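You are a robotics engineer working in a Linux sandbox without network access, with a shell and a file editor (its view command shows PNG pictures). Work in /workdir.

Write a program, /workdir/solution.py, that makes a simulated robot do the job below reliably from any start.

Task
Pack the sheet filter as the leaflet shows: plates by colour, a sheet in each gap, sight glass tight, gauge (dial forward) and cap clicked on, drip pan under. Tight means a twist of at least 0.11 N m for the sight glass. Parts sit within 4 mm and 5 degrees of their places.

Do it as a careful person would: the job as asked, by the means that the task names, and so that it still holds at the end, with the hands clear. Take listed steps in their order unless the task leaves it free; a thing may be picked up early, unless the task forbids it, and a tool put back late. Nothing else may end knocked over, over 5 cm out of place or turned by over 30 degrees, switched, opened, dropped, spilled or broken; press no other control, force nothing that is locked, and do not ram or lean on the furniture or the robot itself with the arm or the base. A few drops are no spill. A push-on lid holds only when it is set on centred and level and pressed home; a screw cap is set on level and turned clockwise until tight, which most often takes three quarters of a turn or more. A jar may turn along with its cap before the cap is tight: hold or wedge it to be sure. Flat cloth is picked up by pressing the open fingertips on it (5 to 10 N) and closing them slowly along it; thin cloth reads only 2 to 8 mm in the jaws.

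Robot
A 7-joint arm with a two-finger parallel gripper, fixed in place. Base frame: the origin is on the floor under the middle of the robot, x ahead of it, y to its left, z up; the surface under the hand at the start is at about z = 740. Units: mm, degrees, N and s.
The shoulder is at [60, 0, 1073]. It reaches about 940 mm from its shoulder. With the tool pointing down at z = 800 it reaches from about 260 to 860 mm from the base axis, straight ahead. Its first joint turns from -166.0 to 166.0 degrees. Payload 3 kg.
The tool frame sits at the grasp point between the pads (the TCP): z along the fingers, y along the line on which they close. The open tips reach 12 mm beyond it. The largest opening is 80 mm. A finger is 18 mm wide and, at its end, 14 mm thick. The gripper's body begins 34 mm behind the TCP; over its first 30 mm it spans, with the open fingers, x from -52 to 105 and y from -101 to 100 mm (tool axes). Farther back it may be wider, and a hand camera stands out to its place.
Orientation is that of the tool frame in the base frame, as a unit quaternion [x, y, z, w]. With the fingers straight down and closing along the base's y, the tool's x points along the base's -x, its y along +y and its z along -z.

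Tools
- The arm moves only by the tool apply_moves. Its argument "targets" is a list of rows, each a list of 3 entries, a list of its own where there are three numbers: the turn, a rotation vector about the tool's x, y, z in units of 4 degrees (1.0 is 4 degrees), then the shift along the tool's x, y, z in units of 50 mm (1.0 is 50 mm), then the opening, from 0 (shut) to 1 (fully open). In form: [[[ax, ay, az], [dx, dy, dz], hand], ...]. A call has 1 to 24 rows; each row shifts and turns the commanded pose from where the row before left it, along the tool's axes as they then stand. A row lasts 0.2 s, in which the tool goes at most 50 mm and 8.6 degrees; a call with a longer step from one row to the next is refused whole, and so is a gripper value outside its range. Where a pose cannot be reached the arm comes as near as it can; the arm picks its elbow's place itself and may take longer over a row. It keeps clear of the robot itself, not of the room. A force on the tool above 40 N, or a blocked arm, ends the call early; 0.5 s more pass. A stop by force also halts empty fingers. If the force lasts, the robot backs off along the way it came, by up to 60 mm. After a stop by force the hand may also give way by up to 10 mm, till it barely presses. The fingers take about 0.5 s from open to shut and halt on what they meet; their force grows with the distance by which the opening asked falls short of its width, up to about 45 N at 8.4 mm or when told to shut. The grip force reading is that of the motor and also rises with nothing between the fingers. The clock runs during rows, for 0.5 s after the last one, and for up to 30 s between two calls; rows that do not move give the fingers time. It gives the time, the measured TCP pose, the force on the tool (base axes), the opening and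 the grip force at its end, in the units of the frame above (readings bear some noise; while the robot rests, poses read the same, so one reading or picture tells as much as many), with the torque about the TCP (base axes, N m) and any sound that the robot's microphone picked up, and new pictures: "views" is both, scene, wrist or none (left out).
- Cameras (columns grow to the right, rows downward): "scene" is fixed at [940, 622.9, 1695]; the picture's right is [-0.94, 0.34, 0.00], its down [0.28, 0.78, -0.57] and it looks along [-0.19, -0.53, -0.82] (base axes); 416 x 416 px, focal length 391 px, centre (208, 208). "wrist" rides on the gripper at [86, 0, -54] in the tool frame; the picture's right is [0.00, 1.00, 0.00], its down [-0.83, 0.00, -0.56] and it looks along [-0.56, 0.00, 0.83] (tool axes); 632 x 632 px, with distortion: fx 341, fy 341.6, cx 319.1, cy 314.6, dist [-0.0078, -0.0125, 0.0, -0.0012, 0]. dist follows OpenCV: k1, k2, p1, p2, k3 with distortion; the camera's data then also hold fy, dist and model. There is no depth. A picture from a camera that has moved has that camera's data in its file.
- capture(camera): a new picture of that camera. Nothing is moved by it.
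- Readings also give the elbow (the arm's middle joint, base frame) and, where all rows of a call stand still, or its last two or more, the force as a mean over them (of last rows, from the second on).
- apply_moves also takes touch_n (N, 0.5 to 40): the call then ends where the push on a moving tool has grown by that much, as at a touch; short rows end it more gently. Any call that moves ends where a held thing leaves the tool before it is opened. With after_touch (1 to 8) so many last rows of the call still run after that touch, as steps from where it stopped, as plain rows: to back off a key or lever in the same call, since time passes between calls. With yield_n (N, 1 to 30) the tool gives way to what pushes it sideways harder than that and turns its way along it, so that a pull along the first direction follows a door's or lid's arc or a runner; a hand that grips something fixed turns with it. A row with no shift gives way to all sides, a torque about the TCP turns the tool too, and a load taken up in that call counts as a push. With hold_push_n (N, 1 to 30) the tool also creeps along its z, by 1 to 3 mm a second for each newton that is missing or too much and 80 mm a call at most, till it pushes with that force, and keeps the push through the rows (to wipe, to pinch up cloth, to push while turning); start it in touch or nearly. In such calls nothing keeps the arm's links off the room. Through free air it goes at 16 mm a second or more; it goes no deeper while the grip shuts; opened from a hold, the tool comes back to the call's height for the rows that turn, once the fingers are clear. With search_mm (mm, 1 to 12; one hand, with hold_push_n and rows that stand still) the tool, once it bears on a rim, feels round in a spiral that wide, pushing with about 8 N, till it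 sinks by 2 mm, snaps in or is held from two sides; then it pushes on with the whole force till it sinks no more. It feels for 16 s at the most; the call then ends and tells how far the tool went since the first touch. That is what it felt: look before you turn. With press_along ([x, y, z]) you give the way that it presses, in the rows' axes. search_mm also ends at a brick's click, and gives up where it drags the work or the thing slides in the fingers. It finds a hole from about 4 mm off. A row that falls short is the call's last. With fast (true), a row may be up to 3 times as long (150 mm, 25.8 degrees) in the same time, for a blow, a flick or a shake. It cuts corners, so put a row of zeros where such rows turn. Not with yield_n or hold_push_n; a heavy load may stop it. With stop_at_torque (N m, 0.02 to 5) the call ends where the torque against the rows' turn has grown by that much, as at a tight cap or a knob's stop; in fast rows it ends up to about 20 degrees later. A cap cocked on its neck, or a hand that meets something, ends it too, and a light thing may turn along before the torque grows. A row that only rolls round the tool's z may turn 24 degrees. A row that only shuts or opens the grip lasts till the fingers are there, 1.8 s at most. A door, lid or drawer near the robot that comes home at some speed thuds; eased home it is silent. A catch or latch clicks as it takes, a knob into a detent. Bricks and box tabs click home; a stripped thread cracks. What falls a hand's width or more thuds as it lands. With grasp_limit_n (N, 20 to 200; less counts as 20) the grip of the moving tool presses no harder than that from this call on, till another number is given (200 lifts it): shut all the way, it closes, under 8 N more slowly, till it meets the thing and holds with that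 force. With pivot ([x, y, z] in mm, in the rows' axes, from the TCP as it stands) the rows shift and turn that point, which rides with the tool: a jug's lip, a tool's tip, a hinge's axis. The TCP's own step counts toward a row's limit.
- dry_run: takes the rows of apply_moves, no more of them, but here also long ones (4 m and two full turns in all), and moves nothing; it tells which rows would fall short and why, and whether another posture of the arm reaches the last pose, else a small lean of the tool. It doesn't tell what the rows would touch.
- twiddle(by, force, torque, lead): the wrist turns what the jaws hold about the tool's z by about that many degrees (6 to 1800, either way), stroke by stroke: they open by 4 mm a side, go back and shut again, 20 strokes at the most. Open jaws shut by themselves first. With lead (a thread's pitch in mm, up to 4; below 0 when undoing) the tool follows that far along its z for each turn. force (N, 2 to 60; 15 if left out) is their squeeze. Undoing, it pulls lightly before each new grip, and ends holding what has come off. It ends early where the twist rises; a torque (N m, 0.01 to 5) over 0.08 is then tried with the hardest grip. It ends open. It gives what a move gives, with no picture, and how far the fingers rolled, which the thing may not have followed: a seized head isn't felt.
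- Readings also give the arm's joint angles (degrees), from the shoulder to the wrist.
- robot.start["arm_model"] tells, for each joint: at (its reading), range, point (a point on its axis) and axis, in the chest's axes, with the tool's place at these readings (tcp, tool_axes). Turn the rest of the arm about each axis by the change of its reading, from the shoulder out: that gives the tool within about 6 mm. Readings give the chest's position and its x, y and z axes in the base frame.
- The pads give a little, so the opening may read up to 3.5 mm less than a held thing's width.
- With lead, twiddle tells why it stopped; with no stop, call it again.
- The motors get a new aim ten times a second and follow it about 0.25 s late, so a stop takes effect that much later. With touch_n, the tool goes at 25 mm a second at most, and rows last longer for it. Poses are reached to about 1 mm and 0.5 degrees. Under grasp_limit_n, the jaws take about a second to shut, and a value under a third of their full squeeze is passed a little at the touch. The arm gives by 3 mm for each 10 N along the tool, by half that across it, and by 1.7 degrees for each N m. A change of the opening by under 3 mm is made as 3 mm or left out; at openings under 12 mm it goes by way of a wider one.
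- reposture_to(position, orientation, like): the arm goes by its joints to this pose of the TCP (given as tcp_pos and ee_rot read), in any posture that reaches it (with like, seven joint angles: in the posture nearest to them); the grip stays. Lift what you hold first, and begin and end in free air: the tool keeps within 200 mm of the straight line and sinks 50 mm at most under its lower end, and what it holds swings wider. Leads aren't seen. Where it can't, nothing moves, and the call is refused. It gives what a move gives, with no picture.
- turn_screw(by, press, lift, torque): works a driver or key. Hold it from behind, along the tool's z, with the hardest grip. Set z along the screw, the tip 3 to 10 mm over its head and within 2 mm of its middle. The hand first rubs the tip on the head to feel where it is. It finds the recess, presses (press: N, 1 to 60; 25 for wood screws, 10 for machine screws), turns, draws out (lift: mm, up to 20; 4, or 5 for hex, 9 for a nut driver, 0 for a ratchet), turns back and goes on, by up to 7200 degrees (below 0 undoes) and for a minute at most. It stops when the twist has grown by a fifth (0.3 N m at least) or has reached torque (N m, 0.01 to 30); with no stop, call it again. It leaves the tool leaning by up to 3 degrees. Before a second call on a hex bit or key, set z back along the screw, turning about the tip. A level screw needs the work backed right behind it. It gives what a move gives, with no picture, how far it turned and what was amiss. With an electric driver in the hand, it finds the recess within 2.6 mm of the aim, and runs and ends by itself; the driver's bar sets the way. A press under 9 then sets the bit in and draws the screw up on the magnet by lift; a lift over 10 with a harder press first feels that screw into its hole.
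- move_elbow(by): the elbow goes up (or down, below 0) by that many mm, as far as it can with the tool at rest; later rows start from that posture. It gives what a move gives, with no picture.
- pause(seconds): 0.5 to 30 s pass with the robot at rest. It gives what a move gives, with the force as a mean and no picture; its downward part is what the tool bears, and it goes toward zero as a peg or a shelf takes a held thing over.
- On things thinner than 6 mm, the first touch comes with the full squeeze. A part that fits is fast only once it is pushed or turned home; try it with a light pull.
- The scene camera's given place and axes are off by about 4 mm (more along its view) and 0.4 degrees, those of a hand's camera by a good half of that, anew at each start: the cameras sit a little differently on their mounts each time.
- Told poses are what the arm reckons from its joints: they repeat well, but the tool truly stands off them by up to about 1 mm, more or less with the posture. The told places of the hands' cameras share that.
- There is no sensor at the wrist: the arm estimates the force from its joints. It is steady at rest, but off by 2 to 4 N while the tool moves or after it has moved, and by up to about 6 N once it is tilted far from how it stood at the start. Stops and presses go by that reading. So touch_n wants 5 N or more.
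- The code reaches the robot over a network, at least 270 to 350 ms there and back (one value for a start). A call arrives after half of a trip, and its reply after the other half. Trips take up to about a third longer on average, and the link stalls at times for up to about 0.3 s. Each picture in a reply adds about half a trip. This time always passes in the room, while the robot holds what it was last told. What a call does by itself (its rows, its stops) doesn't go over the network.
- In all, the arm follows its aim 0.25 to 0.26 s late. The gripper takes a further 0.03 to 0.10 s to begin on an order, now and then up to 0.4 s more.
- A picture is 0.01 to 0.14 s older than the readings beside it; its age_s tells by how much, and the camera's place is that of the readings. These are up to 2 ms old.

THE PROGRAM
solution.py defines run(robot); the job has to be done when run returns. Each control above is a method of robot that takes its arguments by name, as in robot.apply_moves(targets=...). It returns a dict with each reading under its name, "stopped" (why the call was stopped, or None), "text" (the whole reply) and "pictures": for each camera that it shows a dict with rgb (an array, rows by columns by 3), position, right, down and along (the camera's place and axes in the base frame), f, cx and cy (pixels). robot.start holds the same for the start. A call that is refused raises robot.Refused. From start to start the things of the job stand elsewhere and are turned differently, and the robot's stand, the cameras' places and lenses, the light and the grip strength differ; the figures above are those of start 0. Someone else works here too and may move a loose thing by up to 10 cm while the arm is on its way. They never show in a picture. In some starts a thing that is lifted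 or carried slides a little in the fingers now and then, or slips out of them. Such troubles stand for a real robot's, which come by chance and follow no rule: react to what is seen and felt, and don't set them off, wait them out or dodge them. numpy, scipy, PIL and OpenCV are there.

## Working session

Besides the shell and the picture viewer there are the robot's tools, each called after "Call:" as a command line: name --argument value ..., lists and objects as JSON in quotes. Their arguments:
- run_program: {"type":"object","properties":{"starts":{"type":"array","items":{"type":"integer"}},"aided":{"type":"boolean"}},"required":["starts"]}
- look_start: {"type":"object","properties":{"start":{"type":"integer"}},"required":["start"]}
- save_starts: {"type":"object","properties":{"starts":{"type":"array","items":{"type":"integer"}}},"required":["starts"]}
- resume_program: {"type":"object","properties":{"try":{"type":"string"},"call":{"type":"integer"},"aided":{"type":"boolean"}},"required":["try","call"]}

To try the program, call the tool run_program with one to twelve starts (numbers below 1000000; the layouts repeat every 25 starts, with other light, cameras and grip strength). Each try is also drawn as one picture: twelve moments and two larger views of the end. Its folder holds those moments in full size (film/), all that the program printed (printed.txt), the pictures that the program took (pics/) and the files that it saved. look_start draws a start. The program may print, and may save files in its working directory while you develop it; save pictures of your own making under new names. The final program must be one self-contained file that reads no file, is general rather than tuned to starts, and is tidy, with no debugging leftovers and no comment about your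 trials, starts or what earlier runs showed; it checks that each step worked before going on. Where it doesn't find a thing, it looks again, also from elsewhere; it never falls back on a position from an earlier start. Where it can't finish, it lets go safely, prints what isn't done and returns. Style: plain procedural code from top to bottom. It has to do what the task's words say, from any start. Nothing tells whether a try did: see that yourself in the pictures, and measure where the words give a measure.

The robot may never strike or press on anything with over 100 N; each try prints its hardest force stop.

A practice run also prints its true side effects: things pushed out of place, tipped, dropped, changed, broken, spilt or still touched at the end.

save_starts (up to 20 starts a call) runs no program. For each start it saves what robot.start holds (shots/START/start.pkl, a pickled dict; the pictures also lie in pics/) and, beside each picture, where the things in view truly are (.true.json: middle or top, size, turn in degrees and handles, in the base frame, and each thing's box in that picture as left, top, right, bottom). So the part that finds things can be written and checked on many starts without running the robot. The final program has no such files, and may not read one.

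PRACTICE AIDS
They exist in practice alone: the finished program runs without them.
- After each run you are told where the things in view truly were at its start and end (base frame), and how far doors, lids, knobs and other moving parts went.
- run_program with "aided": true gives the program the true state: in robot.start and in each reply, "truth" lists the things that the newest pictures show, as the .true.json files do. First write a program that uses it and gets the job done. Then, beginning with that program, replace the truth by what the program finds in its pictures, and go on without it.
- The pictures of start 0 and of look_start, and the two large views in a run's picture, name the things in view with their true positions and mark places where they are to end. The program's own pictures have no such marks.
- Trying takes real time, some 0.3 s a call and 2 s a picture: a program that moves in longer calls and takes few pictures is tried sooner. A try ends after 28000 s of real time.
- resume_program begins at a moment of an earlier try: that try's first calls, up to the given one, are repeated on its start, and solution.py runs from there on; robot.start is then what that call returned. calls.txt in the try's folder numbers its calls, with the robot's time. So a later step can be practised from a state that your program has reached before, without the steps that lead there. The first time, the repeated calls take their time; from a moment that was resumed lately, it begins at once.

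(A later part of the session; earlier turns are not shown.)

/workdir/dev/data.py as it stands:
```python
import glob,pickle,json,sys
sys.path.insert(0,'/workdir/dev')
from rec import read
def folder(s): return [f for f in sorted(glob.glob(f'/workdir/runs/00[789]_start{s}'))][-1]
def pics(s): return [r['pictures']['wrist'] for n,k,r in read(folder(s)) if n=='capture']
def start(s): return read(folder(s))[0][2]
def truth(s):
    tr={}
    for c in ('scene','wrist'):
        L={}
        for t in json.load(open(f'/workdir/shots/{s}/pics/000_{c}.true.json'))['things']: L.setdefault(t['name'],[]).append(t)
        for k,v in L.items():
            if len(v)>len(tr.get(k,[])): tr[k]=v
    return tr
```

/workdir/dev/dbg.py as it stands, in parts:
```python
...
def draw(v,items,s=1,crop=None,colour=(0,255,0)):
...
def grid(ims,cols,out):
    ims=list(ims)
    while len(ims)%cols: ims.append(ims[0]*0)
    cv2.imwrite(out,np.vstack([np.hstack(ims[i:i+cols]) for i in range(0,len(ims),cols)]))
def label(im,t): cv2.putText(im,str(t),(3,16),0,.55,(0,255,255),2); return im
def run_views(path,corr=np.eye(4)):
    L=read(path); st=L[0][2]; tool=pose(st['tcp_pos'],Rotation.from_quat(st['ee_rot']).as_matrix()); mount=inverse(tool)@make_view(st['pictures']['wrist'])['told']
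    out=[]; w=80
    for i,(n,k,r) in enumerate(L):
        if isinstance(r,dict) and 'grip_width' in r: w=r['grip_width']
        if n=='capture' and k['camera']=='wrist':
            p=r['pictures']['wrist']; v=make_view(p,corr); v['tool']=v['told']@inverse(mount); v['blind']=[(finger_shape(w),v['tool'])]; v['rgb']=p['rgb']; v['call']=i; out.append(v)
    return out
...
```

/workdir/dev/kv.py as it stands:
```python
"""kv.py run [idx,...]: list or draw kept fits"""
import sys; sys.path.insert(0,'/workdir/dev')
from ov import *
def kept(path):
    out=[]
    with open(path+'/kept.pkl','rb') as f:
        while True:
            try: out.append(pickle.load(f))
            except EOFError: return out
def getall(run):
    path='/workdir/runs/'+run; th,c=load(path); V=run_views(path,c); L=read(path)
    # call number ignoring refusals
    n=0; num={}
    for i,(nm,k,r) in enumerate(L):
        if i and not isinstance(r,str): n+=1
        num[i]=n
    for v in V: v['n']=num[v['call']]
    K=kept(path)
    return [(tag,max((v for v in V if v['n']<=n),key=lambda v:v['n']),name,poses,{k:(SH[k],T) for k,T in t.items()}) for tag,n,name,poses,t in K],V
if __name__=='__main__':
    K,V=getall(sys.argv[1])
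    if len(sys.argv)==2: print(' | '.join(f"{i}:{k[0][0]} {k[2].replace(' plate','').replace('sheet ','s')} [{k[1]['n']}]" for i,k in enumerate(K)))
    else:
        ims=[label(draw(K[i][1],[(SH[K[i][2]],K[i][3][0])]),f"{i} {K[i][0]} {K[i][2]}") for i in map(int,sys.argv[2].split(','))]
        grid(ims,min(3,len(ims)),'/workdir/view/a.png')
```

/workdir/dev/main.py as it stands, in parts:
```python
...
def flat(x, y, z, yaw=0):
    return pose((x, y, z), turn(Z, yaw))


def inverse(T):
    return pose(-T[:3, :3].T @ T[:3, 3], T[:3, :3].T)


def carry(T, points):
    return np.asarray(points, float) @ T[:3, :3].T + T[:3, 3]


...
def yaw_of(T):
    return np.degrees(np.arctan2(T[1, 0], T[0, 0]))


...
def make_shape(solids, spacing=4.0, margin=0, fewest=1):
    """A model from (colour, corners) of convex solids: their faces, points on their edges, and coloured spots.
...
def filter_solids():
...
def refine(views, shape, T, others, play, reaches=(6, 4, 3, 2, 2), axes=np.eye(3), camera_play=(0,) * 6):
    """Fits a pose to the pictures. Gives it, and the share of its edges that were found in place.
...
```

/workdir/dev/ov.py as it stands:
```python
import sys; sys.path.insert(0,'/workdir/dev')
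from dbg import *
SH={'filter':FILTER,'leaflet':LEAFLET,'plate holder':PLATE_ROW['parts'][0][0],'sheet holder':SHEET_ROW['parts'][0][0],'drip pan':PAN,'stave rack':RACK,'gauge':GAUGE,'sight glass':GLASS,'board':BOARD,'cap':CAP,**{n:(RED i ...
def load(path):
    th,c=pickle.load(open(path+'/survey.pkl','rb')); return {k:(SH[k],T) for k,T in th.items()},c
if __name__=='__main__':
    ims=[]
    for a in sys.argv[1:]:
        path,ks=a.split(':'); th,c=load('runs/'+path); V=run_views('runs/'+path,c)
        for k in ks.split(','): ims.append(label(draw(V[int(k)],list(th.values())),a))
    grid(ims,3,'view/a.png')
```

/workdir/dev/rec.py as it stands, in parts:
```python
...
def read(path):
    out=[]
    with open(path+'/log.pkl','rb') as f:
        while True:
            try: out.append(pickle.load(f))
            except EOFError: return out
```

Call:
run_program --starts '[27,28,29,30,31,33,34,35]' --aided true

```text
start 27: the program ran to its end; ended at 193 s after 75 calls; force stops 0; side effects: none; picture: runs/025_start27/film.png
truly, at the start (base frame, mm): inlet plate middle [793.0, 357.0, 813.0], turned -90.0 degrees; outlet plate middle [793.0, 257.0, 813.0], turned -90.0 degrees; inlet plate middle [793.0, 307.0, 813.0], turned -90.0 degrees; outlet plate middle [794.0, 207.0, 813.0], turned -90.0 degrees; filter sheet middle [496.0, 280.0, 810.0], turned -98.0 degrees; filter sheet middle [491.0, 242.0, 810.0], turned -98.0 degrees; filter sheet middle [486.0, 204.0, 810.0], turned -98.0 degrees; filter sheet middle [481.0, 167.0, 810.0], turned -98.0 degrees; filter sheet middle [476.0, 129.0, 810.0], turned -98.0 degrees; drip pan middle [636.0, -99.0, 755.0], turned -95.0 degrees; pressure gauge middle [607.0, -214.0, 790.0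], turned -108.0 degrees; sight glass middle [701.0, -240.0, 764.0], turned -13.0 degrees; vent cap middle [747.0, -261.0, 757.0], turned -108.0 degrees; fittings board middle [676.0, -237.0, 752.0], turned -108.0 degrees; oak stave middle [618.0, -431.0, 800.0], turned -90.0 degrees; oak stave middle [618.0, -473.0, 800.0], turned -90.0 degrees
truly, at the end (base frame, mm): inlet plate middle [793.0, 357.0, 813.0], turned -90.0 degrees; outlet plate middle [793.0, 257.0, 813.0], turned -90.0 degrees; inlet plate middle [793.0, 307.0, 813.0], turned -90.0 degrees; outlet plate middle [794.0, 207.0, 813.0], turned -90.0 degrees; filter sheet middle [496.0, 280.0, 810.0], turned -98.0 degrees; filter sheet middle [491.0, 242.0, 810.0], turned -98.0 degrees; filter sheet middle [486.0, 204.0, 810.0], turned -98.0 degrees; filter sheet middle [481.0, 167.0, 810.0], turned -98.0 degrees; filter sheet middle [476.0, 129.0, 810.0], turned -98.0 degrees; drip pan middle [636.0, -99.0, 755.0], turned -95.0 degrees; pressure gauge middle [607.0, -214.0, 790.0], turned -108.0 degrees; sight glass middle [701.0, -240.0, 764.0], turned -13.0 degrees; vent cap middle [747.0, -261.0, 757.0], turned -108.0 degrees; oak stave middle [618.0, -431.0, 800.0], turned -90.0 degrees; fittings board middle [676.0, -237.0, 752.0], turned -108.0 degrees
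Stopped: the stave rack is not to be seen. Not done: first red plate, second red plate, first blue plate, second blue plate, sheet 1, sheet 2, sheet 3, sheet 4, sheet 5, gauge, sight glass, cap, drip pan.
814

start 28: the simulator could not run this start; take another

start 29: the program ran to its end; ended at 887 s after 385 calls; force stops 0; side effects: none; picture: runs/025_start29/film.png
truly, at the start (base frame, mm): inlet plate middle [460.0, -162.0, 813.0], turned 107.0 degrees; outlet plate middle [431.0, -66.0, 813.0], turned 107.0 degrees; inlet plate middle [446.0, -114.0, 813.0], turned 107.0 degrees; outlet plate middle [417.0, -19.0, 813.0], turned 107.0 degrees; filter sheet middle [771.0, -142.0, 810.0], turned 96.0 degrees; filter sheet middle [767.0, -104.0, 810.0], turned 96.0 degrees; filter sheet middle [763.0, -66.0, 810.0], turned 96.0 degrees; filter sheet middle [759.0, -28.0, 810.0], turned 96.0 degrees; filter sheet middle [754.0, 9.0, 810.0], turned 96.0 degrees; drip pan middle [618.0, 364.0, 755.0], turned 65.0 degrees; pressure gauge middle [647.0, 499.0, 790.0], turned 86.0 degrees; sight glass middle [570.0, 505.0, 787.0], turned 86.0 degrees; vent cap middle [491.0, 527.0, 757.0], turned 29.0 degrees; plate holder middle [439.0, -90.0, 753.0], turned 107.0 degrees; leaflet middle [353.0, 332.0, 873.0], turned 89.0 degrees; sheet holder middle [763.0, -66.0, 757.0], turned 96.0 degrees
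truly, at the end (base frame, mm): inlet plate middle [590.0, 97.0, 843.0], turned 90.0 degrees; outlet plate middle [589.0, 121.0, 843.0], turned 90.0 degrees; inlet plate middle [590.0, 149.0, 843.0], turned 90.0 degrees; outlet plate middle [589.0, 174.0, 843.0], turned 90.0 degrees; filter sheet middle [590.0, 187.0, 840.0], turned 90.0 degrees; filter sheet middle [590.0, 161.0, 840.0], turned 90.0 degrees; filter sheet middle [590.0, 134.0, 840.0], turned 90.0 degrees; filter sheet middle [590.0, 108.0, 840.0], turned 90.0 degrees; filter sheet middle [590.0, 84.0, 840.0], turned 90.0 degrees; drip pan middle [608.0, 135.0, 755.0], turned 90.0 degrees; pressure gauge middle [588.0, 21.0, 895.0], turned 90.0 degrees; sight glass middle [590.0, 249.0, 891.0], turned 50.0 degrees; vent cap middle [590.0, 249.0, 928.0], turned 14.0 degrees; plate holder middle [439.0, -90.0, 753.0], turned 107.0 degrees; leaflet middle [353.0, 332.0, 873.0], turned 89.0 degrees
The filter is packed.
1345

start 30: the program ran to its end; ended at 1203 s after 566 calls; force stops 0; side effects: none; picture: runs/025_start30/film.png
truly, at the start (base frame, mm): inlet plate middle [216.0, -402.0, 813.0], turned 36.0 degrees; outlet plate middle [296.0, -343.0, 813.0], turned 36.0 degrees; inlet plate middle [256.0, -372.0, 813.0], turned 36.0 degrees; outlet plate middle [337.0, -313.0, 813.0], turned 36.0 degrees; filter sheet middle [479.0, -595.0, 810.0], turned 55.0 degrees; filter sheet middle [501.0, -564.0, 810.0], turned 55.0 degrees; filter sheet middle [523.0, -533.0, 810.0], turned 55.0 degrees; filter sheet middle [545.0, -502.0, 810.0], turned 55.0 degrees; filter sheet middle [566.0, -471.0, 810.0], turned 55.0 degrees; drip pan middle [754.0, -224.0,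 755.0], turned 18.0 degrees; pressure gauge middle [885.0, -96.0, 790.0], turned 40.0 degrees; sight glass middle [836.0, -37.0, 787.0], turned 40.0 degrees; vent cap middle [790.0, 16.0, 757.0], turned 40.0 degrees; leaflet middle [489.0, -34.0, 873.0], turned 50.0 degrees; plate holder middle [276.0, -358.0, 753.0], turned 36.0 degrees
truly, at the end (base frame, mm): inlet plate middle [522.0, -315.0, 843.0], turned 45.0 degrees; outlet plate middle [541.0, -296.0, 843.0], turned 45.0 degrees; inlet plate middle [558.0, -276.0, 843.0], turned 45.0 degrees; outlet plate middle [576.0, -259.0, 843.0], turned 45.0 degrees; filter sheet middle [512.0, -322.0, 840.0], turned 45.0 degrees; filter sheet middle [530.0, -304.0, 840.0], turned 45.0 degrees; filter sheet middle [549.0, -286.0, 840.0], turned 45.0 degrees; filter sheet middle [567.0, -268.0, 840.0], turned 45.0 degrees; filter sheet middle [586.0, -249.0, 840.0], turned 45.0 degrees; drip pan middle [562.0, -300.0, 755.0], turned 45.0 degrees; pressure gauge middle [466.0, -365.0, 895.0], turned 45.0 degrees; sight glass middle [629.0, -206.0, 891.0], turned 4.0 degrees; vent cap middle [629.0, -206.0, 928.0], turned 70.0 degrees; leaflet middle [489.0, -34.0, 873.0], turned 50.0 degrees
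The filter is packed.
1659

start 31: the program ran to its end; ended at 711 s after 296 calls; force stops 0; side effects: none; picture: runs/025_start31/film.png
truly, at the start (base frame, mm): inlet plate middle [386.0, -264.0, 813.0], turned 97.0 degrees; outlet plate middle [373.0, -165.0, 813.0], turned 97.0 degrees; inlet plate middle [379.0, -214.0, 813.0], turned 97.0 degrees; outlet plate middle [367.0, -115.0, 813.0], turned 97.0 degrees; filter sheet middle [629.0, -160.0, 810.0], turned 63.0 degrees; filter sheet middle [646.0, -126.0, 810.0], turned 63.0 degrees; filter sheet middle [664.0, -92.0, 810.0], turned 63.0 degrees; filter sheet middle [681.0, -59.0, 810.0], turned 63.0 degrees; filter sheet middle [699.0, -25.0, 810.0], turned 63.0 degrees; drip pan middle [567.0, 295.0, 755.0], turned 118.0 degrees; pressure gauge middle [651.0, 458.0, 790.0], turned 98.0 degrees; sight glass middle [574.0, 447.0, 787.0], turned 98.0 degrees; vent cap middle [505.0, 437.0, 757.0], turned 98.0 degrees; leaflet middle [323.0, 274.0, 873.0], turned 84.0 degrees; oak stave middle [502.0, 581.0, 800.0], turned 90.0 degrees
truly, at the end (base frame, mm): inlet plate middle [540.0, 47.0, 843.0], turned 90.0 degrees; outlet plate middle [539.0, 72.0, 843.0], turned 90.0 degrees; inlet plate middle [540.0, 98.0, 843.0], turned 90.0 degrees; outlet plate middle [539.0, 125.0, 843.0], turned 90.0 degrees; filter sheet middle [540.0, 138.0, 840.0], turned 90.0 degrees; filter sheet middle [540.0, 112.0, 840.0], turned 90.0 degrees; filter sheet middle [540.0, 86.0, 840.0], turned 90.0 degrees; filter sheet middle [540.0, 60.0, 840.0], turned 90.0 degrees; filter sheet middle [539.0, 33.0, 840.0], turned 90.0 degrees; drip pan middle [561.0, 86.0, 755.0], turned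 90.0 degrees; pressure gauge middle [538.0, -29.0, 895.0], turned 90.0 degrees; sight glass middle [540.0, 199.0, 891.0], turned 47.0 degrees; vent cap middle [540.0, 199.0, 928.0], turned -144.0 degrees; leaflet middle [323.0, 274.0, 873.0], turned 84.0 degrees
The filter is packed.
1238

start 33: the program ran to its end; ended at 825 s after 353 calls; force stops 2, the hardest at 43 N; side effects: sf plate is still touched; sf plate is still touched; picture: runs/025_start33/film.png
truly, at the start (base frame, mm): inlet plate middle [513.0, -180.0, 813.0], turned 81.0 degrees; outlet plate middle [528.0, -81.0, 813.0], turned 81.0 degrees; inlet plate middle [520.0, -131.0, 813.0], turned 81.0 degrees; outlet plate middle [536.0, -32.0, 813.0], turned 81.0 degrees; filter sheet middle [861.0, -78.0, 810.0], turned 90.0 degrees; filter sheet middle [861.0, -40.0, 810.0], turned 90.0 degrees; filter sheet middle [861.0, -2.0, 810.0], turned 90.0 degrees; filter sheet middle [861.0, 36.0, 810.0], turned 90.0 degrees; filter sheet middle [861.0, 74.0, 810.0], turned 90.0 degrees; drip pan middle [730.0, 328.0, 755.0], turned 121.0 degrees; pressure gauge middle [794.0, 482.0, 790.0], turned 79.0 degrees; sight glass middle [702.0, 502.0, 764.0], turned 120.0 degrees; vent cap middle [650.0, 510.0, 757.0], turned 79.0 degrees; plate holder middle [524.0, -106.0, 753.0], turned 81.0 degrees
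truly, at the end (base frame, mm): inlet plate middle [640.0, 96.0, 850.0], turned 90.0 degrees; outlet plate middle [640.0, 121.0, 850.0], turned 90.0 degrees; inlet plate middle [639.0, 148.0, 843.0], turned 90.0 degrees; outlet plate middle [639.0, 174.0, 843.0], turned 90.0 degrees; filter sheet middle [640.0, 187.0, 840.0], turned 90.0 degrees; filter sheet middle [639.0, 161.0, 840.0], turned 90.0 degrees; filter sheet middle [640.0, 135.0, 840.0], turned 90.0 degrees; filter sheet middle [640.0, 108.0, 840.0], turned 90.0 degrees; filter sheet middle [640.0, 83.0, 840.0], turned 90.0 degrees; drip pan middle [766.0, 135.0, 755.0], turned 88.0 degrees; sight glass middle [640.0, 249.0, 891.0], turned 59.0 degrees; vent cap middle [640.0, 249.0, 928.0], turned -147.0 degrees; sheet holder middle [861.0, -26.0, 757.0], turned 90.0 degrees; plate holder middle [524.0, -106.0, 753.0], turned 81.0 degrees; fittings board middle [724.0, 496.0, 752.0], turned 79.0 degrees
Stopped: the arm was stopped on its way (the force on the tool passed its limit at 40 N (the readings are from after the stop); the commanded pose is now the measured one). Not done: drip pan.
The hand stays where it is: the arm was stopped on its way (the force on the tool passed its limit at 43 N (the readings are from after the stop); the commanded pose is now the measured one).
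1315

start 34: the program ran to its end; ended at 212 s after 75 calls; force stops 0; side effects: none; picture: runs/025_start34/film.png
truly, at the start (base frame, mm): inlet plate middle [733.0, 412.0, 813.0], turned -69.0 degrees; outlet plate middle [769.0, 319.0, 813.0], turned -69.0 degrees; inlet plate middle [751.0, 366.0, 813.0], turned -69.0 degrees; outlet plate middle [787.0, 272.0, 813.0], turned -69.0 degrees; filter sheet middle [501.0, 315.0, 810.0], turned -83.0 degrees; filter sheet middle [506.0, 277.0, 810.0], turned -83.0 degrees; filter sheet middle [510.0, 239.0, 810.0], turned -83.0 degrees; filter sheet middle [515.0, 202.0, 810.0], turned -83.0 degrees; filter sheet middle [519.0, 164.0, 810.0], turned -83.0 degrees; drip pan middle [619.0, -124.0, 755.0], turned 73.0 degrees; pressure gauge middle [594.0, -254.0, 752.0], turned -17.0 degrees; sight glass middle [713.0, -286.0, 776.0], turned -79.0 degrees; vent cap middle [736.0, -282.0, 757.0], turned -79.0 degrees; oak stave middle [618.0, -431.0, 800.0], turned -90.0 degrees
truly, at the end (base frame, mm): inlet plate middle [733.0, 412.0, 813.0], turned -69.0 degrees; outlet plate middle [769.0, 319.0, 813.0], turned -69.0 degrees; inlet plate middle [751.0, 366.0, 813.0], turned -69.0 degrees; outlet plate middle [787.0, 272.0, 813.0], turned -69.0 degrees; filter sheet middle [501.0, 315.0, 810.0], turned -83.0 degrees; filter sheet middle [506.0, 277.0, 810.0], turned -83.0 degrees; filter sheet middle [510.0, 239.0, 810.0], turned -83.0 degrees; filter sheet middle [515.0, 202.0, 810.0], turned -83.0 degrees; filter sheet middle [519.0, 164.0, 810.0], turned -83.0 degrees; drip pan middle [619.0, -124.0, 755.0], turned 73.0 degrees; pressure gauge middle [594.0, -254.0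, 752.0], turned -17.0 degrees; sight glass middle [713.0, -286.0, 776.0], turned -79.0 degrees; vent cap middle [736.0, -282.0, 757.0], turned -79.0 degrees
Stopped: the stave rack is not to be seen. Not done: first red plate, second red plate, first blue plate, second blue plate, sheet 1, sheet 2, sheet 3, sheet 4, sheet 5, gauge, sight glass, cap, drip pan.
832

start 35: the simulator could not run this start; take another
```

```bash
cd /workdir; python3 dev/sm.py 025 1800; grep -a -v capture runs/025_start33/log.txt | tail -12 | cut -c1-220
```

```text
## 025_start27 plate holder 0.09; plate holder 0.09; drip pan 0.32; stave rack 0.08; stave rack 0.12; stave rack 0.12
## 025_start28 
## 025_start29 board 0.37; STOP first blue  [70] 1stopped in row 5: the held thing left the tool; the commanded pose is now the measured one; TROUBLE the first blue plate slipped out of the fingers; 2 first blue plate mv3.0 col0.22 sh0.24; first blue off 228.0 16.7; hand sheet 1 0.94 2.5 -0 5.6 0.3 10.2 -0.4; sheet 1 set down left 89.0; hand sheet 1 0.68 -1.6 -0.1 -0.6 -0.2 -4 0.2; sheet 1 set down left 3.4; 1 drip pan mv0.3 col0.73 sh0.54; drip pan set down left 4.7; TROUBLE the drip pan doesn't go down; drip pan set down left 4.3; hand drip pan 0.69 -2 0.3 5.8 0 0.7 0.1; drip pan off 273.5 24.7; 1 drip pan mv1.0 col0.73 sh0.37; TROUBLE the drip pan is not where it was; drip pan off 273.4 24.7; 1 drip pan mv0.6 col0.74 sh0.37; TROUBLE the drip pan is not where it was; drip pan off 273.7 24.7; 1 drip pan mv0.3 col0.75 sh0.39; TROUBLE the drip pan is not where it was; drip pan off 274.0 24.8; 1 drip pan mv0.2 col0.73 sh0.38; TROUBLE the drip pan is not where it was; drip pan off 273.6 24.7; 1 drip pan mv0.3 col0.74 sh0.42; hand drip pan 0.62 -2 0.3 9.3 0 -0.1 0.1; stroke -178 to -44 grip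 [-12 -9242] lean 4 o60; room: drag; stroke -49 to -20 grip [ 0 -107 30] lean 140 o0
## 025_start30 STOP sheet 2  [117] stopped in row 6: the held thing left the tool; the commanded pose is now the measured one; TROUBLE the sheet 2 slipped out of the fingers; 2 sheet 2 mv4.8 col0.24 sh0.23; sheet 2 0.34; sheet 2 off 245.2 5.0; 1 sheet 2 mv2.1 col0.95 sh0.31; TROUBLE the sheet 2 is not where it was; 2 sheet 2 mv0.5 col0.83 sh0.33; sheet 2 0.33; sheet 2 off 244.6 12.1; 1 sheet 2 mv2.5 col0.95 sh0.47; hand sheet 2 0.92 3 -0 10.5 -0.1 -11.3 0; sheet 2 set down left 84.1; hand sheet 2 0.84 0.6 -0.2 -0 -0 5.6 -0.2; sheet 2 set down left 9.7; hand sheet 2 0.83 1 0 0.1 0 -2.2 0; sheet 2 set down left 9.3; sheet 2 set down left 89.1; sheet 2 set down left 11.6; TROUBLE the sheet 2 doesn't go down; sheet 2 set down left 25.2; sheet 2 set down left 25.5; sheet 2 set down left 25.5; 2 sheet 2 mv1.2 col0.87 sh0.16; sheet 2 0.31; sheet 2 0.31; sheet 2 0.31; sheet 2 off 238.4 11.3; 1 sheet 2 mv0.6 col0.95 sh0.54; sheet 2 set down left 56.1; sheet 2 set down left 56.1; sheet 2 set down left 56.2; hand sheet 2 0.39 -0.2 0 0.1 -0.1 0 0.1; sheet 2 set down left 55.0; hand sheet 2 0.44 -0.2 -0 -0.1 -0.1 -0.1 0; sheet 2 set down left 56.8; TROUBLE the sheet 2 doesn't go down; hand sheet 2 0.61 0.2 -0.1 2.8 0 -12.1 -0.1; sheet 2 set down left 3.7; 2 sheet 2 mv2.5 col0.87 sh0.26; sheet 2 0.31; sheet 2 0.31; sheet 2 0.31; sheet 2 off 234.2 9.7; hand sheet 2 0.75 -0 0.1 2.7 -0 -12.5 0; sheet 2 set down left 82.9; sheet 2 set down left 84.8; hand sheet 2 1 3.3 -0.1 4.4 0 -5.8 -0.1; sheet 2 set down left 14.5; 1 drip pan mv1.1 col0.73 sh0.4; TROUBLE the drip pan is not where it was; drip pan off 204.2 26.7; 1 drip pan mv1.4 col0.73 sh0.42; hand drip pan 0.78 -2.4 -0.2 5 0.1 0.4 -0; stroke -178 to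 -101 grip [-51 -3517] lean 4 o22; 1 drip pan mv1.7 col0.79 sh0.49; stroke -101 to -35 grip [0 -8119
## 025_start31 stroke -178 to -35 grip [0 -8119] lean 10 o36; stroke -34 to -20 grip [0 -8121] lean 30 o36; 1 drip pan mv1.8 col0.62 sh0.54
## 025_start33 STOP second red  [54] 1stopped in row 6: the held thing left the tool; the commanded pose is now the measured one; TROUBLE the second red plate slipped out of the fingers; 2 second red plate mv1.0 col0.39 sh0.16; second red off 304.9 8.8; hand sheet 5 0.95 -0.6 -0.2 3.8 -0.1 7.4 -0.1; plan sight glass: direct inf best 226 of 109 here 6 there 1; 2 sight glass mv4.3 col0.64 sh0.74; plan sight glass: direct inf best 131 of 55 here 12 there 1; hand sight glass 0.9 -3.3 -0.1 2.2 -0 -5 -0.1; 2 sight glass mv4.2 col0.65 sh0.66; 1 drip pan mv0.3 col0.75 sh0.54; stroke -178 to -98 grip [-25 -2815] lean 0 o60; room: drag; 1 drip pan mv1.2 col0.42 sh0.21; STOP drip pan  [352] stopped: the force on the tool passed its limit at 40 N (the readings are from after the stop); the commanded ; STOP drip pan  [353] stopped: the force on the tool passed its limit at 43 N (the readings are from after the stop); the commanded 
## 025_start34 plate holder 0.08; plate holder 0.08; plate holder 0.39; drip pan 0.24; drip pan 0.38; stave rack 0.09; stave rack 0.09; stave rack 0.13
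## 025_start35 
  [342] 803.7 apply n2  [809.7, 185.1, 805.1] F [-0.1, -0.3, -0.6] w 5.8 0.1 q [14, 61, 0, 62, 0, 57, -166] mean force: [-0.08, -0.21, -0.66]
  [343] 805.2 repos n0  [843.3, 109.4, 805.2] F [0.3, 0.9, -1.1] w 5.8 0.0 q [8, 68, 0, 49, 0, 63, -172]
  [344] 806.6 apply n2  [843.8, 109.8, 768.9] F [-0.5, 1.3, 0.2] w 5.8 0.0 q [8, 73, 0, 45, -1, 62, -172]
  [345] 808.0 apply n2 {'touch_n': 8} [843.4, 109.7, 758.1] F [0.5, 0.5, 0.1] w 5.8 0.0 q [8, 75, 1, 44, -1, 61, -172]
  [346] 810.2 apply n6 {'hold_push_n': 8, 'press_along': [-0.0, -0.0, 0.9999999999999996]} [844.6, 109.9, 755.9] F [-3.3, -0.8, 7.9] w 5.8 0.1 q [8, 76, 1, 42, -1, 62, -172] mean force: [-2.75, -0.75, 7.08]
  [347] 815.6 apply n21 {'hold_push_n': 8, 'press_along': [-0.0, -0.0, 0.9999999999999996]} [766.0, 109.8, 755.6] F [2.9, -0.6, 5.9] w 5.6 0.0 q [8, 54, 2, 83, -2, 42, -170]
  [348] 816.8 apply n1  [763.8, 109.8, 763.7] F [-0.7, -0.8, -1.4] w 5.8 0.1 q [8, 53, 2, 84, -2, 42, -170]
  [349] 818.2 apply n2  [763.7, 109.1, 795.4] F [0.3, 1.6, -11.8] w 5.8 0.1 q [7, 49, 2, 86, -2, 44, -170]
confirm1 drip pan moved [1.2 1.3] colour 0.42 0.21 [  0.9 -98.8   0. ] yaw -1.3 tilt 0.0
  [351] 821.7 apply n2  [766.5, 109.4, 795.5] F [0.0, 0.2, -2.9] w 79.7 0.1 q [7, 49, 2, 87, -3, 42, -170] mean force: [-0.08, 0.17, -3.01]
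  [352] 823.6 repos n0  [768.0, 109.7, 798.3] F [-0.1, 0.0, -5.4] w 79.7 0.1 q [7, 48, 2, 89, -3, 39, -169] stops so far: 1, the hardest at 40 N stopped: the force on the tool passed its limit at 40 N (the readings are f
  [353] 825.1 repos n0  [770.9, 109.4, 801.2] F [0.8, 0.7, -7.3] w 79.7 0.0 q [7, 47, 2, 91, -4, 35, -168] stops so far: 2, the hardest at 43 N stopped: the force on the tool passed its limit at 43 N (the readings are fr
```

View /workdir/runs/025_start33/film.png

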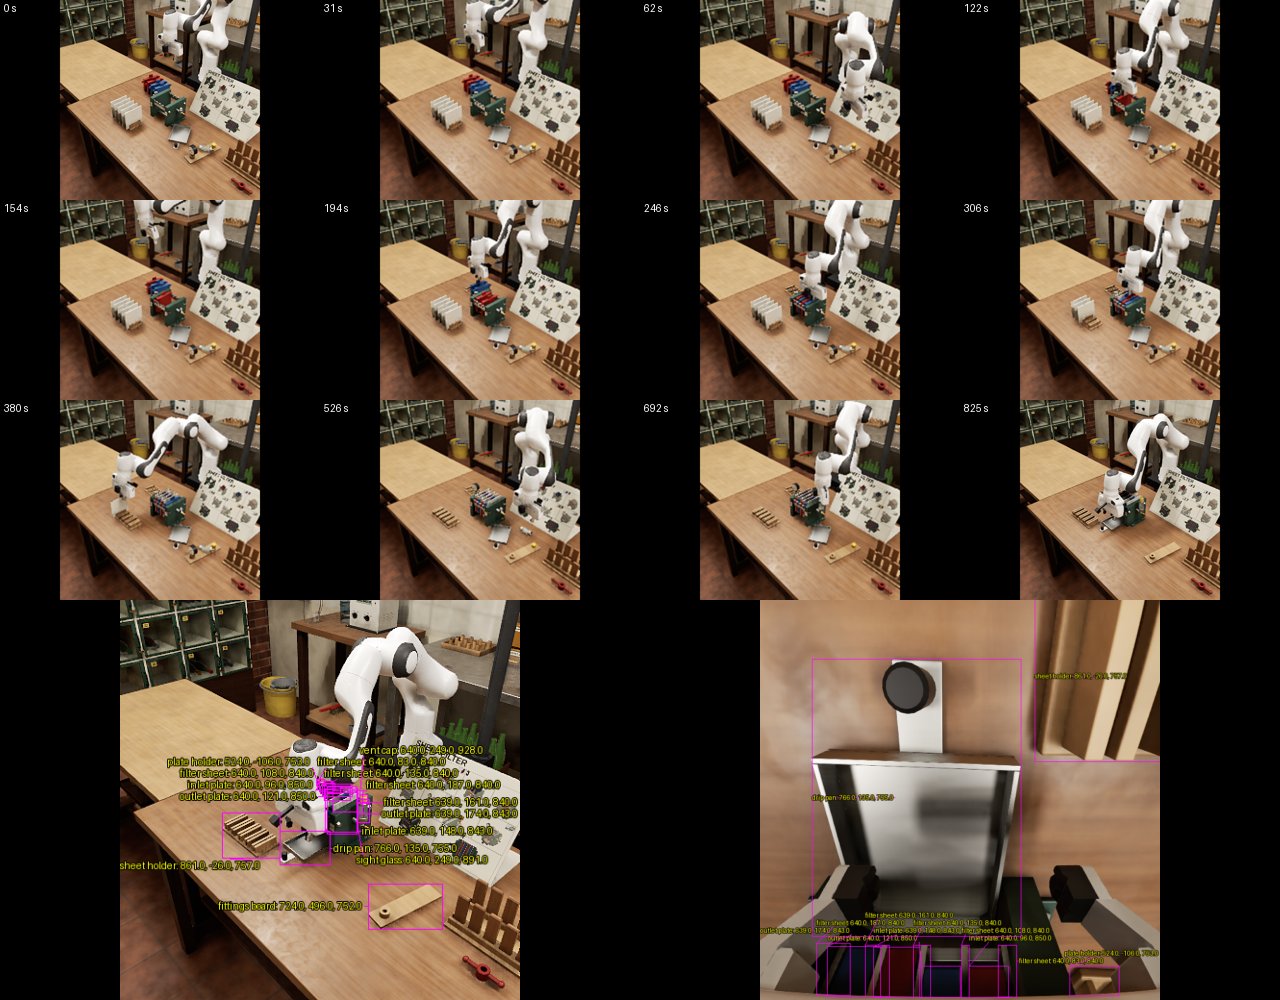

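```bash
cd /workdir; cat > dev/tr.py <<'E'
"""tr.py run name call,call: truth of things (filter frame) in the pictures"""
import sys; sys.path.insert(0,'/workdir/dev')
from kv import *
np.set_printoptions(precision=1,suppress=True)
run,key=sys.argv[1:3]; lo,hi=map(int,sys.argv[3].split(',')); path='/workdir/runs/'+run; K,V=getall(run); L=read(path); F=inverse(K[0][4]['filter'][1]); last={}
for v in V:
    if lo<=v['n']<=hi:
        tr=L[v['call']][2].get('truth'); tr=tr if isinstance(tr,list) else tr['things']
        out=[]
        for t in tr:
            if key in t['name']:
                s=f"{carry(F,t['centre']).round()} y{(t['yaw']+yaw_of(F)+180)%360-180:.0f} t{t['tilt']}"
                if s not in last: out.append(s); last[s]=1
        if out: print(v['n'],*out)
E
for a in "29 70" "30 117" "33 54"; do set -- $a; grep -a -B3 -A1 "^  \[$2\]" runs/025_start$1/log.txt | sed -E 's/ q \[[^]]*\]//' | cut -c1-130; echo; done; python3 dev/tr.py 025_start30 sheet 100,330; python3 dev/tr.py 025_start29 plate 60,85;  python3 dev/tr.py 025_start33 plate 45,70
```

```text
  [67] 166.4 apply n1  [436.9, -65.5, 899.4] F [1.1, -1.2, -0.1] w 29.8 0.0
  [68] 168.9 apply n4 {'touch_n': 8} [431.9, -66.8, 869.7] F [1.0, 0.6, 2.8] w 29.8 0.0
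  [69] 170.5 apply n2  [431.9, -66.7, 869.9] F [0.9, 0.5, 3.0] w 6.8 39.4 mean force: [0.86, 0.55, 2.91]
  [70] 172.5 apply n8  [431.5, -66.8, 945.9] F [0.2, -0.7, 0.8] w 0.0 30.5 stopped in row 5: the held thing left the tool; the com
TROUBLE the first blue plate slipped out of the fingers

  [114] 262.6 apply n1  [473.8, -545.4, 899.2] F [-0.1, 0.2, 0.2] w 24.2 0.1
  [115] 264.8 apply n4 {'touch_n': 8} [477.9, -548.5, 869.9] F [0.6, -0.6, 0.0] w 24.2 0.1
  [116] 266.3 apply n2  [477.8, -548.5, 869.9] F [0.6, -0.8, -0.1] w 3.2 33.9 mean force: [0.63, -0.68, 0.04]
  [117] 268.6 apply n8  [477.7, -548.7, 962.8] F [1.3, 1.2, -1.1] w 0.0 24.9 stopped in row 6: the held thing left the tool; the c
TROUBLE the sheet 2 slipped out of the fingers

  [51] 132.8 apply n1  [520.6, -131.2, 897.9] F [-0.4, 0.8, 0.8] w 29.9 0.0
  [52] 135.0 apply n4 {'touch_n': 8} [520.7, -131.5, 868.3] F [-0.3, 0.9, 0.7] w 29.9 0.1
  [53] 136.6 apply n2  [520.7, -131.3, 868.4] F [-0.4, 0.9, 0.8] w 7.0 28.0 mean force: [-0.24, 0.91, 0.67]
  [54] 138.8 apply n8  [520.5, -130.5, 961.4] F [-0.1, -0.7, 0.1] w 0.0 21.6 stopped in row 6: the held thing left the tool; the c
TROUBLE the second red plate slipped out of the fingers

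104 [-52.  -1. 240.] y0 t0 [-230. -164.   70.] y10 t0 [-192. -158.   70.] y10 t0 [-155. -151.   70.] y10 t0 [-118. -144.   70.] y10 t0 [-192. -158.   17.] y10 t0
110 [-52.  -1. 100.] y0 t0
122 [-243. -105.   68.] y10 t9
147 [-26.  -2. 238.] y0 t9 [-194. -158.   70.] y10 t0 [-156. -151.   70.] y10 t0 [-194. -158.   17.] y10 t0
154 [-27.   9. 244.] y0 t4
161 [-25.  -0. 246.] y0 t3
170 [-26.   3. 243.] y0 t0
177 [-26.   5. 241.] y0 t2
186 [-246. -103.  211.] y10 t1
193 [-245. -104.  210.] y11 t1
200 [-243. -105.  210.] y11 t1
214 [-248.  -82.   80.] y10 t25
258 [-25.   1. 250.] y0 t25
265 [-25.   1. 251.] y0 t25
279 [-28.   1. 251.] y0 t26
286 [-26.   4. 251.] y0 t26
295 [-247.  -82.  221.] y10 t26
305 [-250.  -68.   76.] y10 t19 [-194. -159.   70.] y11 t0 [-156. -152.   70.] y11 t0 [-119. -145.   70.] y11 t0 [-193. -158.   17.] y11 t0
63 [-39.  -1. 103.] y0 t0 [-200.  157.   73.] y17 t0 [ 13.  -1. 103.] y0 t0 [-153.  171.   73.] y17 t0 [-224.  149.   13.] y17 t0
75 [-194.  133.   73.] y17 t0 [-152.  171.   73.] y17 t0
47 [-39.  -1. 103.] y0 t0 [-216.  110.   73.] y-9 t0 [-266.  118.   73.] y-9 t0 [-167.  102.   73.] y-9 t0 [-241.  114.   13.] y-9 t0
59 [-266.  117.   73.] y-9 t0
```

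```bash
cd /workdir; cat dev/ov.py | head -40; grep -a -v '^  \[' runs/025_start27/log.txt | cut -c1-100; grep -a -v '^  \[' runs/025_start34/log.txt | cut -c1-100; python3 - <<'E'
import sys; sys.path.insert(0,'/workdir/dev')
from ov import *
ims=[]
for run in ('025_start27','025_start34'):
    V=run_views('/workdir/runs/'+run,np.eye(4))
    for k in (6,7,8,9): ims.append(label(draw(V[k],[]),f'{run} {k}'))
ims=[cv2.resize(i,(440,440)) for i in ims]
grid(ims,4,'/workdir/view/a.png')
E
```

```text
import sys; sys.path.insert(0,'/workdir/dev')
from dbg import *
SH={'filter':FILTER,'leaflet':LEAFLET,'plate holder':PLATE_ROW['parts'][0][0],'sheet holder':SHEET_ROW['parts'][0][0],'drip pan':PAN,'stave rack':RACK,'gauge':GAUGE,'sight glass':GLASS,'board':BOARD,'cap':CAP,**{n:(RED if 'red' in n else BLUE) for n in PLATES},**{n:SHEET for n in SHEETS}}
def load(path):
    th,c=pickle.load(open(path+'/survey.pkl','rb')); return {k:(SH[k],T) for k,T in th.items()},c
if __name__=='__main__':
    ims=[]
    for a in sys.argv[1:]:
        path,ks=a.split(':'); th,c=load('runs/'+path); V=run_views('runs/'+path,c)
        for k in ks.split(','): ims.append(label(draw(V[int(k)],list(th.values())),a))
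    grid(ims,3,'view/a.png')
filter 0.48 [661.7  64.9 740. ] yaw 90.0 tilt 0.0
leaflet 0.67 [-235.9 -242.5    0. ] yaw -179.6 tilt 0.0
plate holder 0.09 [ 174.7 -126.4    0. ] yaw -171.1 tilt 0.0
plate holder 0.09 [ 174.7 -126.4    0. ] yaw -171.1 tilt 0.0
plate holder 0.49 [ 217.  -131.2    0. ] yaw -179.8 tilt 0.0
sheet holder 0.61 [138.9 176.2   0. ] yaw -7.7 tilt 0.0
drip pan 0.32 [-124.    19.9    0. ] yaw 85.0 tilt 0.0
drip pan 0.44 [-123.9   19.7    0. ] yaw 84.9 tilt 0.0
stave rack 0.08 [ 527.5 -320.2    0. ] yaw 41.3 tilt 0.0
stave rack 0.12 [ 218.8 -101.4    0. ] yaw -9.1 tilt 0.0
stave rack 0.12 [ 218.8 -101.4    0. ] yaw -9.1 tilt 0.0
filter 0.43 [662.2  64.7 740. ] yaw 89.8 tilt 0.0
leaflet 0.68 [-160.8 -241.5    0. ] yaw 178.9 tilt 0.0
plate holder 0.08 [-650.7  -34.3    0. ] yaw -64.8 tilt 0.0
plate holder 0.08 [-650.7  -34.3    0. ] yaw -64.8 tilt 0.0
plate holder 0.39 [277.5 -97.9   0. ] yaw -159.1 tilt 0.0
sheet holder 0.54 [174.2 152.7   0. ] yaw -173.3 tilt 0.0
drip pan 0.24 [-128.3   65.7    0. ] yaw 71.4 tilt 0.0
drip pan 0.38 [-134.6   68.7    0. ] yaw 72.6 tilt 0.0
stave rack 0.09 [ 469.1 -351.7    0. ] yaw 14.0 tilt 0.0
stave rack 0.09 [258.7 -68.9   0. ] yaw 20.7 tilt 0.0
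stave rack 0.13 [  74.7 -496.5    0. ] yaw 3.5 tilt 0.0
```

```bash
cd /workdir; cat dev/dbg.py | head -50; grep -a -l '^leaflet' runs/*/log.txt | sed 's/runs\///; s/\/log.txt//' | tr '\n' ' '; ls runs | cut -c1-3 | uniq -c | tr '\n' ' '
```

```text
import sys; sys.path.insert(0,'/workdir/dev')
from main import *
from data import *
def views_of(s,corr=np.eye(4)):
    st=start(s); tool=pose(st['tcp_pos'],Rotation.from_quat(st['ee_rot']).as_matrix()); mount=inverse(tool)@make_view(st['pictures']['wrist'])['told']
    out=[]
    for p in pics(s):
        v=make_view(p,corr); v['tool']=v['told']@inverse(mount); v['blind']=[(finger_shape(80),v['tool'])]; v['rgb']=p['rgb']; out.append(v)
    return out
def draw(v,items,s=1,crop=None,colour=(0,255,0)):
    im=v['rgb'] if 'rgb' in v else np.clip(v['image'],0,255).astype(np.uint8)
    im=cv2.resize(np.ascontiguousarray(im[:,:,::-1]),None,fx=s,fy=s,interpolation=cv2.INTER_CUBIC); al=[]
    for it in items:
        P,_=outline(v,*it,[i for i in items if i is not it]); uv=project(v,P); al.append(uv)
        for u in (uv+.5)*s-.5: cv2.circle(im,tuple((u*16).astype(int)),12 if s>1.5 else 6,colour,-1,cv2.LINE_AA,4)
    if crop is not None:
        c=((project(v,np.array(crop[0],float))+.5)*s).astype(int); h=crop[1]//2
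        im=cv2.getRectSubPix(im,(2*h,2*h),(float(c[0]),float(c[1])))
    return im
def grid(ims,cols,out):
    ims=list(ims)
    while len(ims)%cols: ims.append(ims[0]*0)
    cv2.imwrite(out,np.vstack([np.hstack(ims[i:i+cols]) for i in range(0,len(ims),cols)]))
def label(im,t): cv2.putText(im,str(t),(3,16),0,.55,(0,255,255),2); return im
def run_views(path,corr=np.eye(4)):
    L=read(path); st=L[0][2]; tool=pose(st['tcp_pos'],Rotation.from_quat(st['ee_rot']).as_matrix()); mount=inverse(tool)@make_view(st['pictures']['wrist'])['told']
    out=[]; w=80
    for i,(n,k,r) in enumerate(L):
        if isinstance(r,dict) and 'grip_width' in r: w=r['grip_width']
        if n=='capture' and k['camera']=='wrist':
            p=r['pictures']['wrist']; v=make_view(p,corr); v['tool']=v['told']@inverse(mount); v['blind']=[(finger_shape(w),v['tool'])]; v['rgb']=p['rgb']; v['call']=i; out.append(v)
    return out
def fake_job(st,things):
    class R: txt=sys.stdout; n=0
    job=dict(robot=R,reply=st,arm=make_arm(st),things=dict(things),homes={},left=["gauge","sight glass","cap","drip pan"],floor=TABLE,held=None,hand=1.0,correction=np.eye(4))
    job["aim"]=tool_pose(job); job["mount"]=inverse(job["aim"])@make_view(st["pictures"]["wrist"])["told"]; return job
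017_start11 017_start2 017_start23 017_start9 018_start4 019_start0 019_start1 019_start14 019_start3 019_start5 019_start9 022_start2 023_start11 024_start19 024_start22 024_start23 024_start7 025_start27 025_start29 025_start30 025_start31 025_start33 025_start34 025_start35       1 002       1 004       1 005       1 006       3 007      11 008      11 009       1 010       1 011       1 012       1 013       1 014       1 015       5 016       4 017       1 018       6 019       6 020       1 021       3 022       3 023       8 024       8 025 
```

View /workdir/view/a.png

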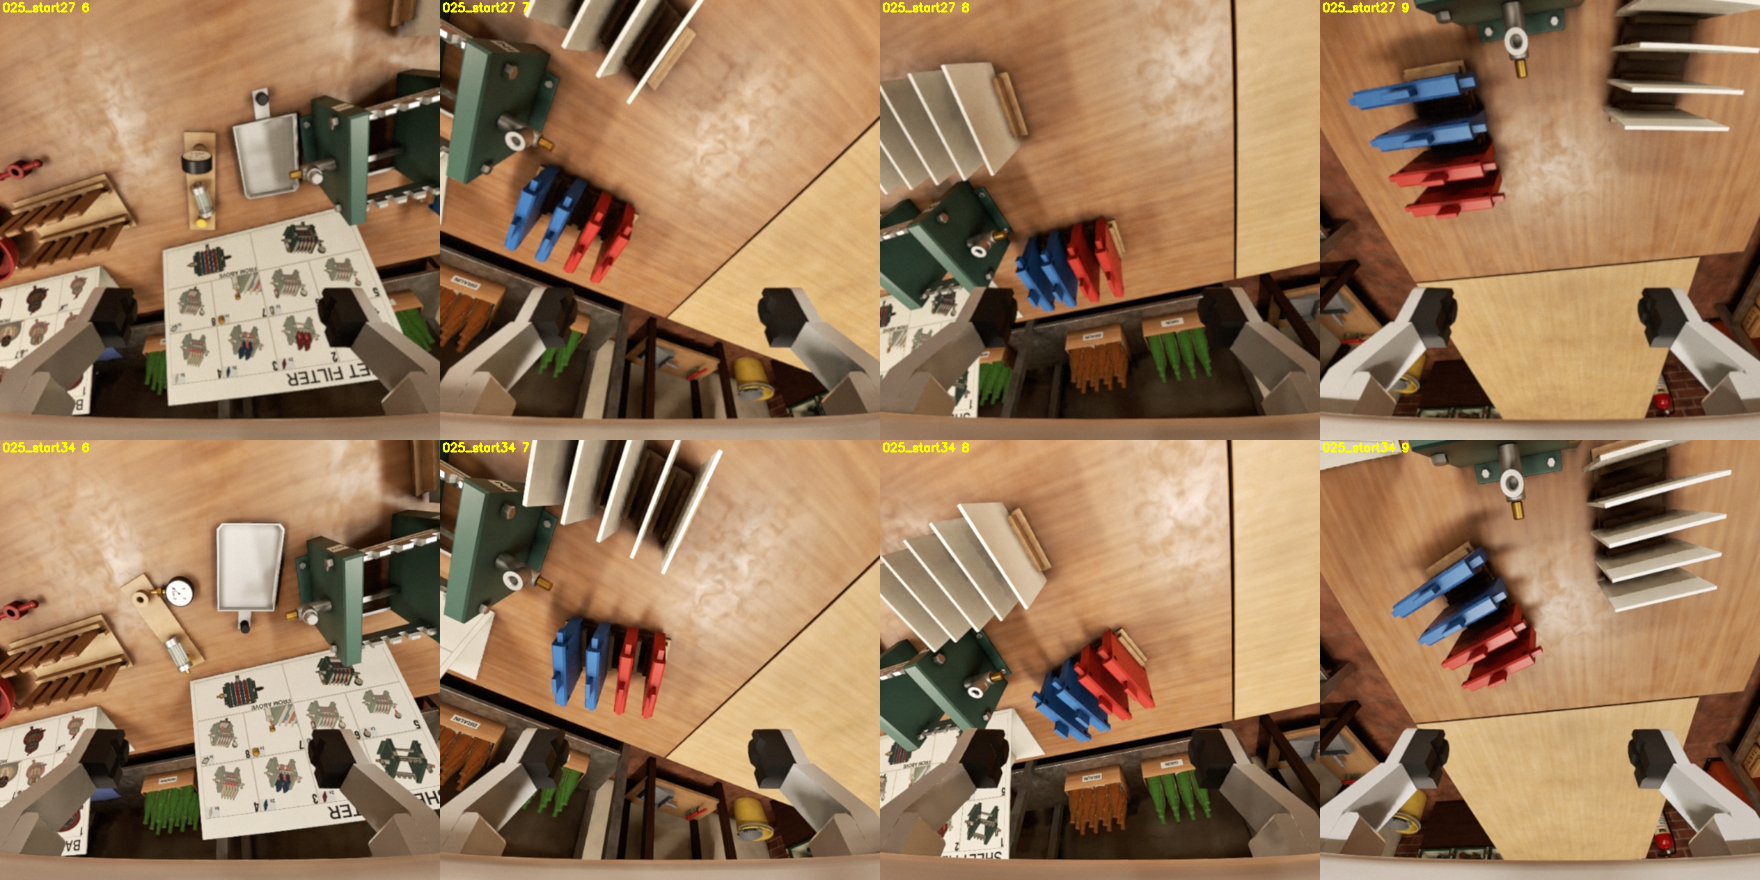

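```bash
cd /workdir; cat > dev/t2.py <<'E'
import sys,glob,os; sys.path.insert(0,'/workdir/dev')
from ov import *
sol=filter_solids(); ENDS=make_shape(sol[-4:],2); BAR=make_shape(sol[-5:-4],3); BODY=make_shape(sol[:-5])
runs='017_start11 017_start2 017_start23 017_start9 018_start4 019_start0 019_start1 019_start14 019_start3 019_start5 019_start9 022_start2 023_start11 024_start19 024_start22 024_start23 024_start7 025_start27 025_start29 025_start30 025_start31 025_start33 025_start34'.split()
def one(run):
    path='/workdir/runs/'+run; V=run_views(path)[:6]
    l=[l for l in open(path+'/log.txt') if l.startswith('filter')][0]; import re; n=[float(x) for x in re.findall(r'-?\d+\.?\d*',l)]
    T=flat(n[1],n[2],740,n[4]+180*(run[-2:] in('27','34')))
    out=[]
    for yaw in (0,180):
        V=run_views(path)[:6]
        P,_=refine(V,FILTER,T@flat(0,0,0,yaw),[],FILTER['play'],(12,8,6,4,3,2,2),camera_play=(3,3,5,.4,.4,.4))
        out.append([fit(V[3:],FILTER,P,[])[0]]+[refine(V[3:],S,P,[(BODY,P)],(0.3,0.3,0.3,0,0,0.1),(3,2))[1] for S in (ENDS,BAR)])
    return run[4:]+' '+' | '.join('%.2f %.2f'%x for x in zip(*out))
from multiprocessing import Pool
with Pool(2) as p:
    for r in p.imap(one,runs): print(r)
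E
OMP_NUM_THREADS=1 python3 dev/t2.py
```

```text
start11 0.44 0.39 | 0.81 0.47 | 0.64 0.23
start2 0.46 0.46 | 0.73 0.42 | 0.43 0.14
start23 0.50 0.48 | 0.82 0.32 | 0.54 0.22
start9 0.46 0.46 | 0.75 0.40 | 0.41 0.17
start4 0.53 0.49 | 0.83 0.47 | 0.71 0.23
start0 0.44 0.39 | 0.82 0.42 | 0.64 0.23
start1 0.55 0.45 | 0.81 0.52 | 0.63 0.25
start14 0.51 0.45 | 0.83 0.45 | 0.61 0.18
start3 0.56 0.52 | 0.86 0.50 | 0.60 0.20
start5 0.38 0.35 | 0.76 0.41 | 0.55 0.17
start9 0.46 0.46 | 0.75 0.40 | 0.40 0.15
start2 0.47 0.46 | 0.73 0.43 | 0.43 0.21
start11 0.44 0.38 | 0.83 0.42 | 0.64 0.22
start19 0.47 0.42 | 0.82 0.50 | 0.64 0.22
start22 0.35 0.31 | 0.74 0.44 | 0.71 0.23
start23 0.50 0.48 | 0.81 0.31 | 0.52 0.24
start7 0.51 0.46 | 0.82 0.47 | 0.49 0.23
start27 0.46 0.48 | 0.71 0.42 | 0.45 0.24
start29 0.53 0.48 | 0.78 0.41 | 0.57 0.23
start30 0.57 0.53 | 0.85 0.46 | 0.67 0.26
start31 0.51 0.47 | 0.81 0.46 | 0.51 0.23
start33 0.55 0.48 | 0.85 0.48 | 0.69 0.25
start34 0.42 0.43 | 0.76 0.38 | 0.40 0.12
```

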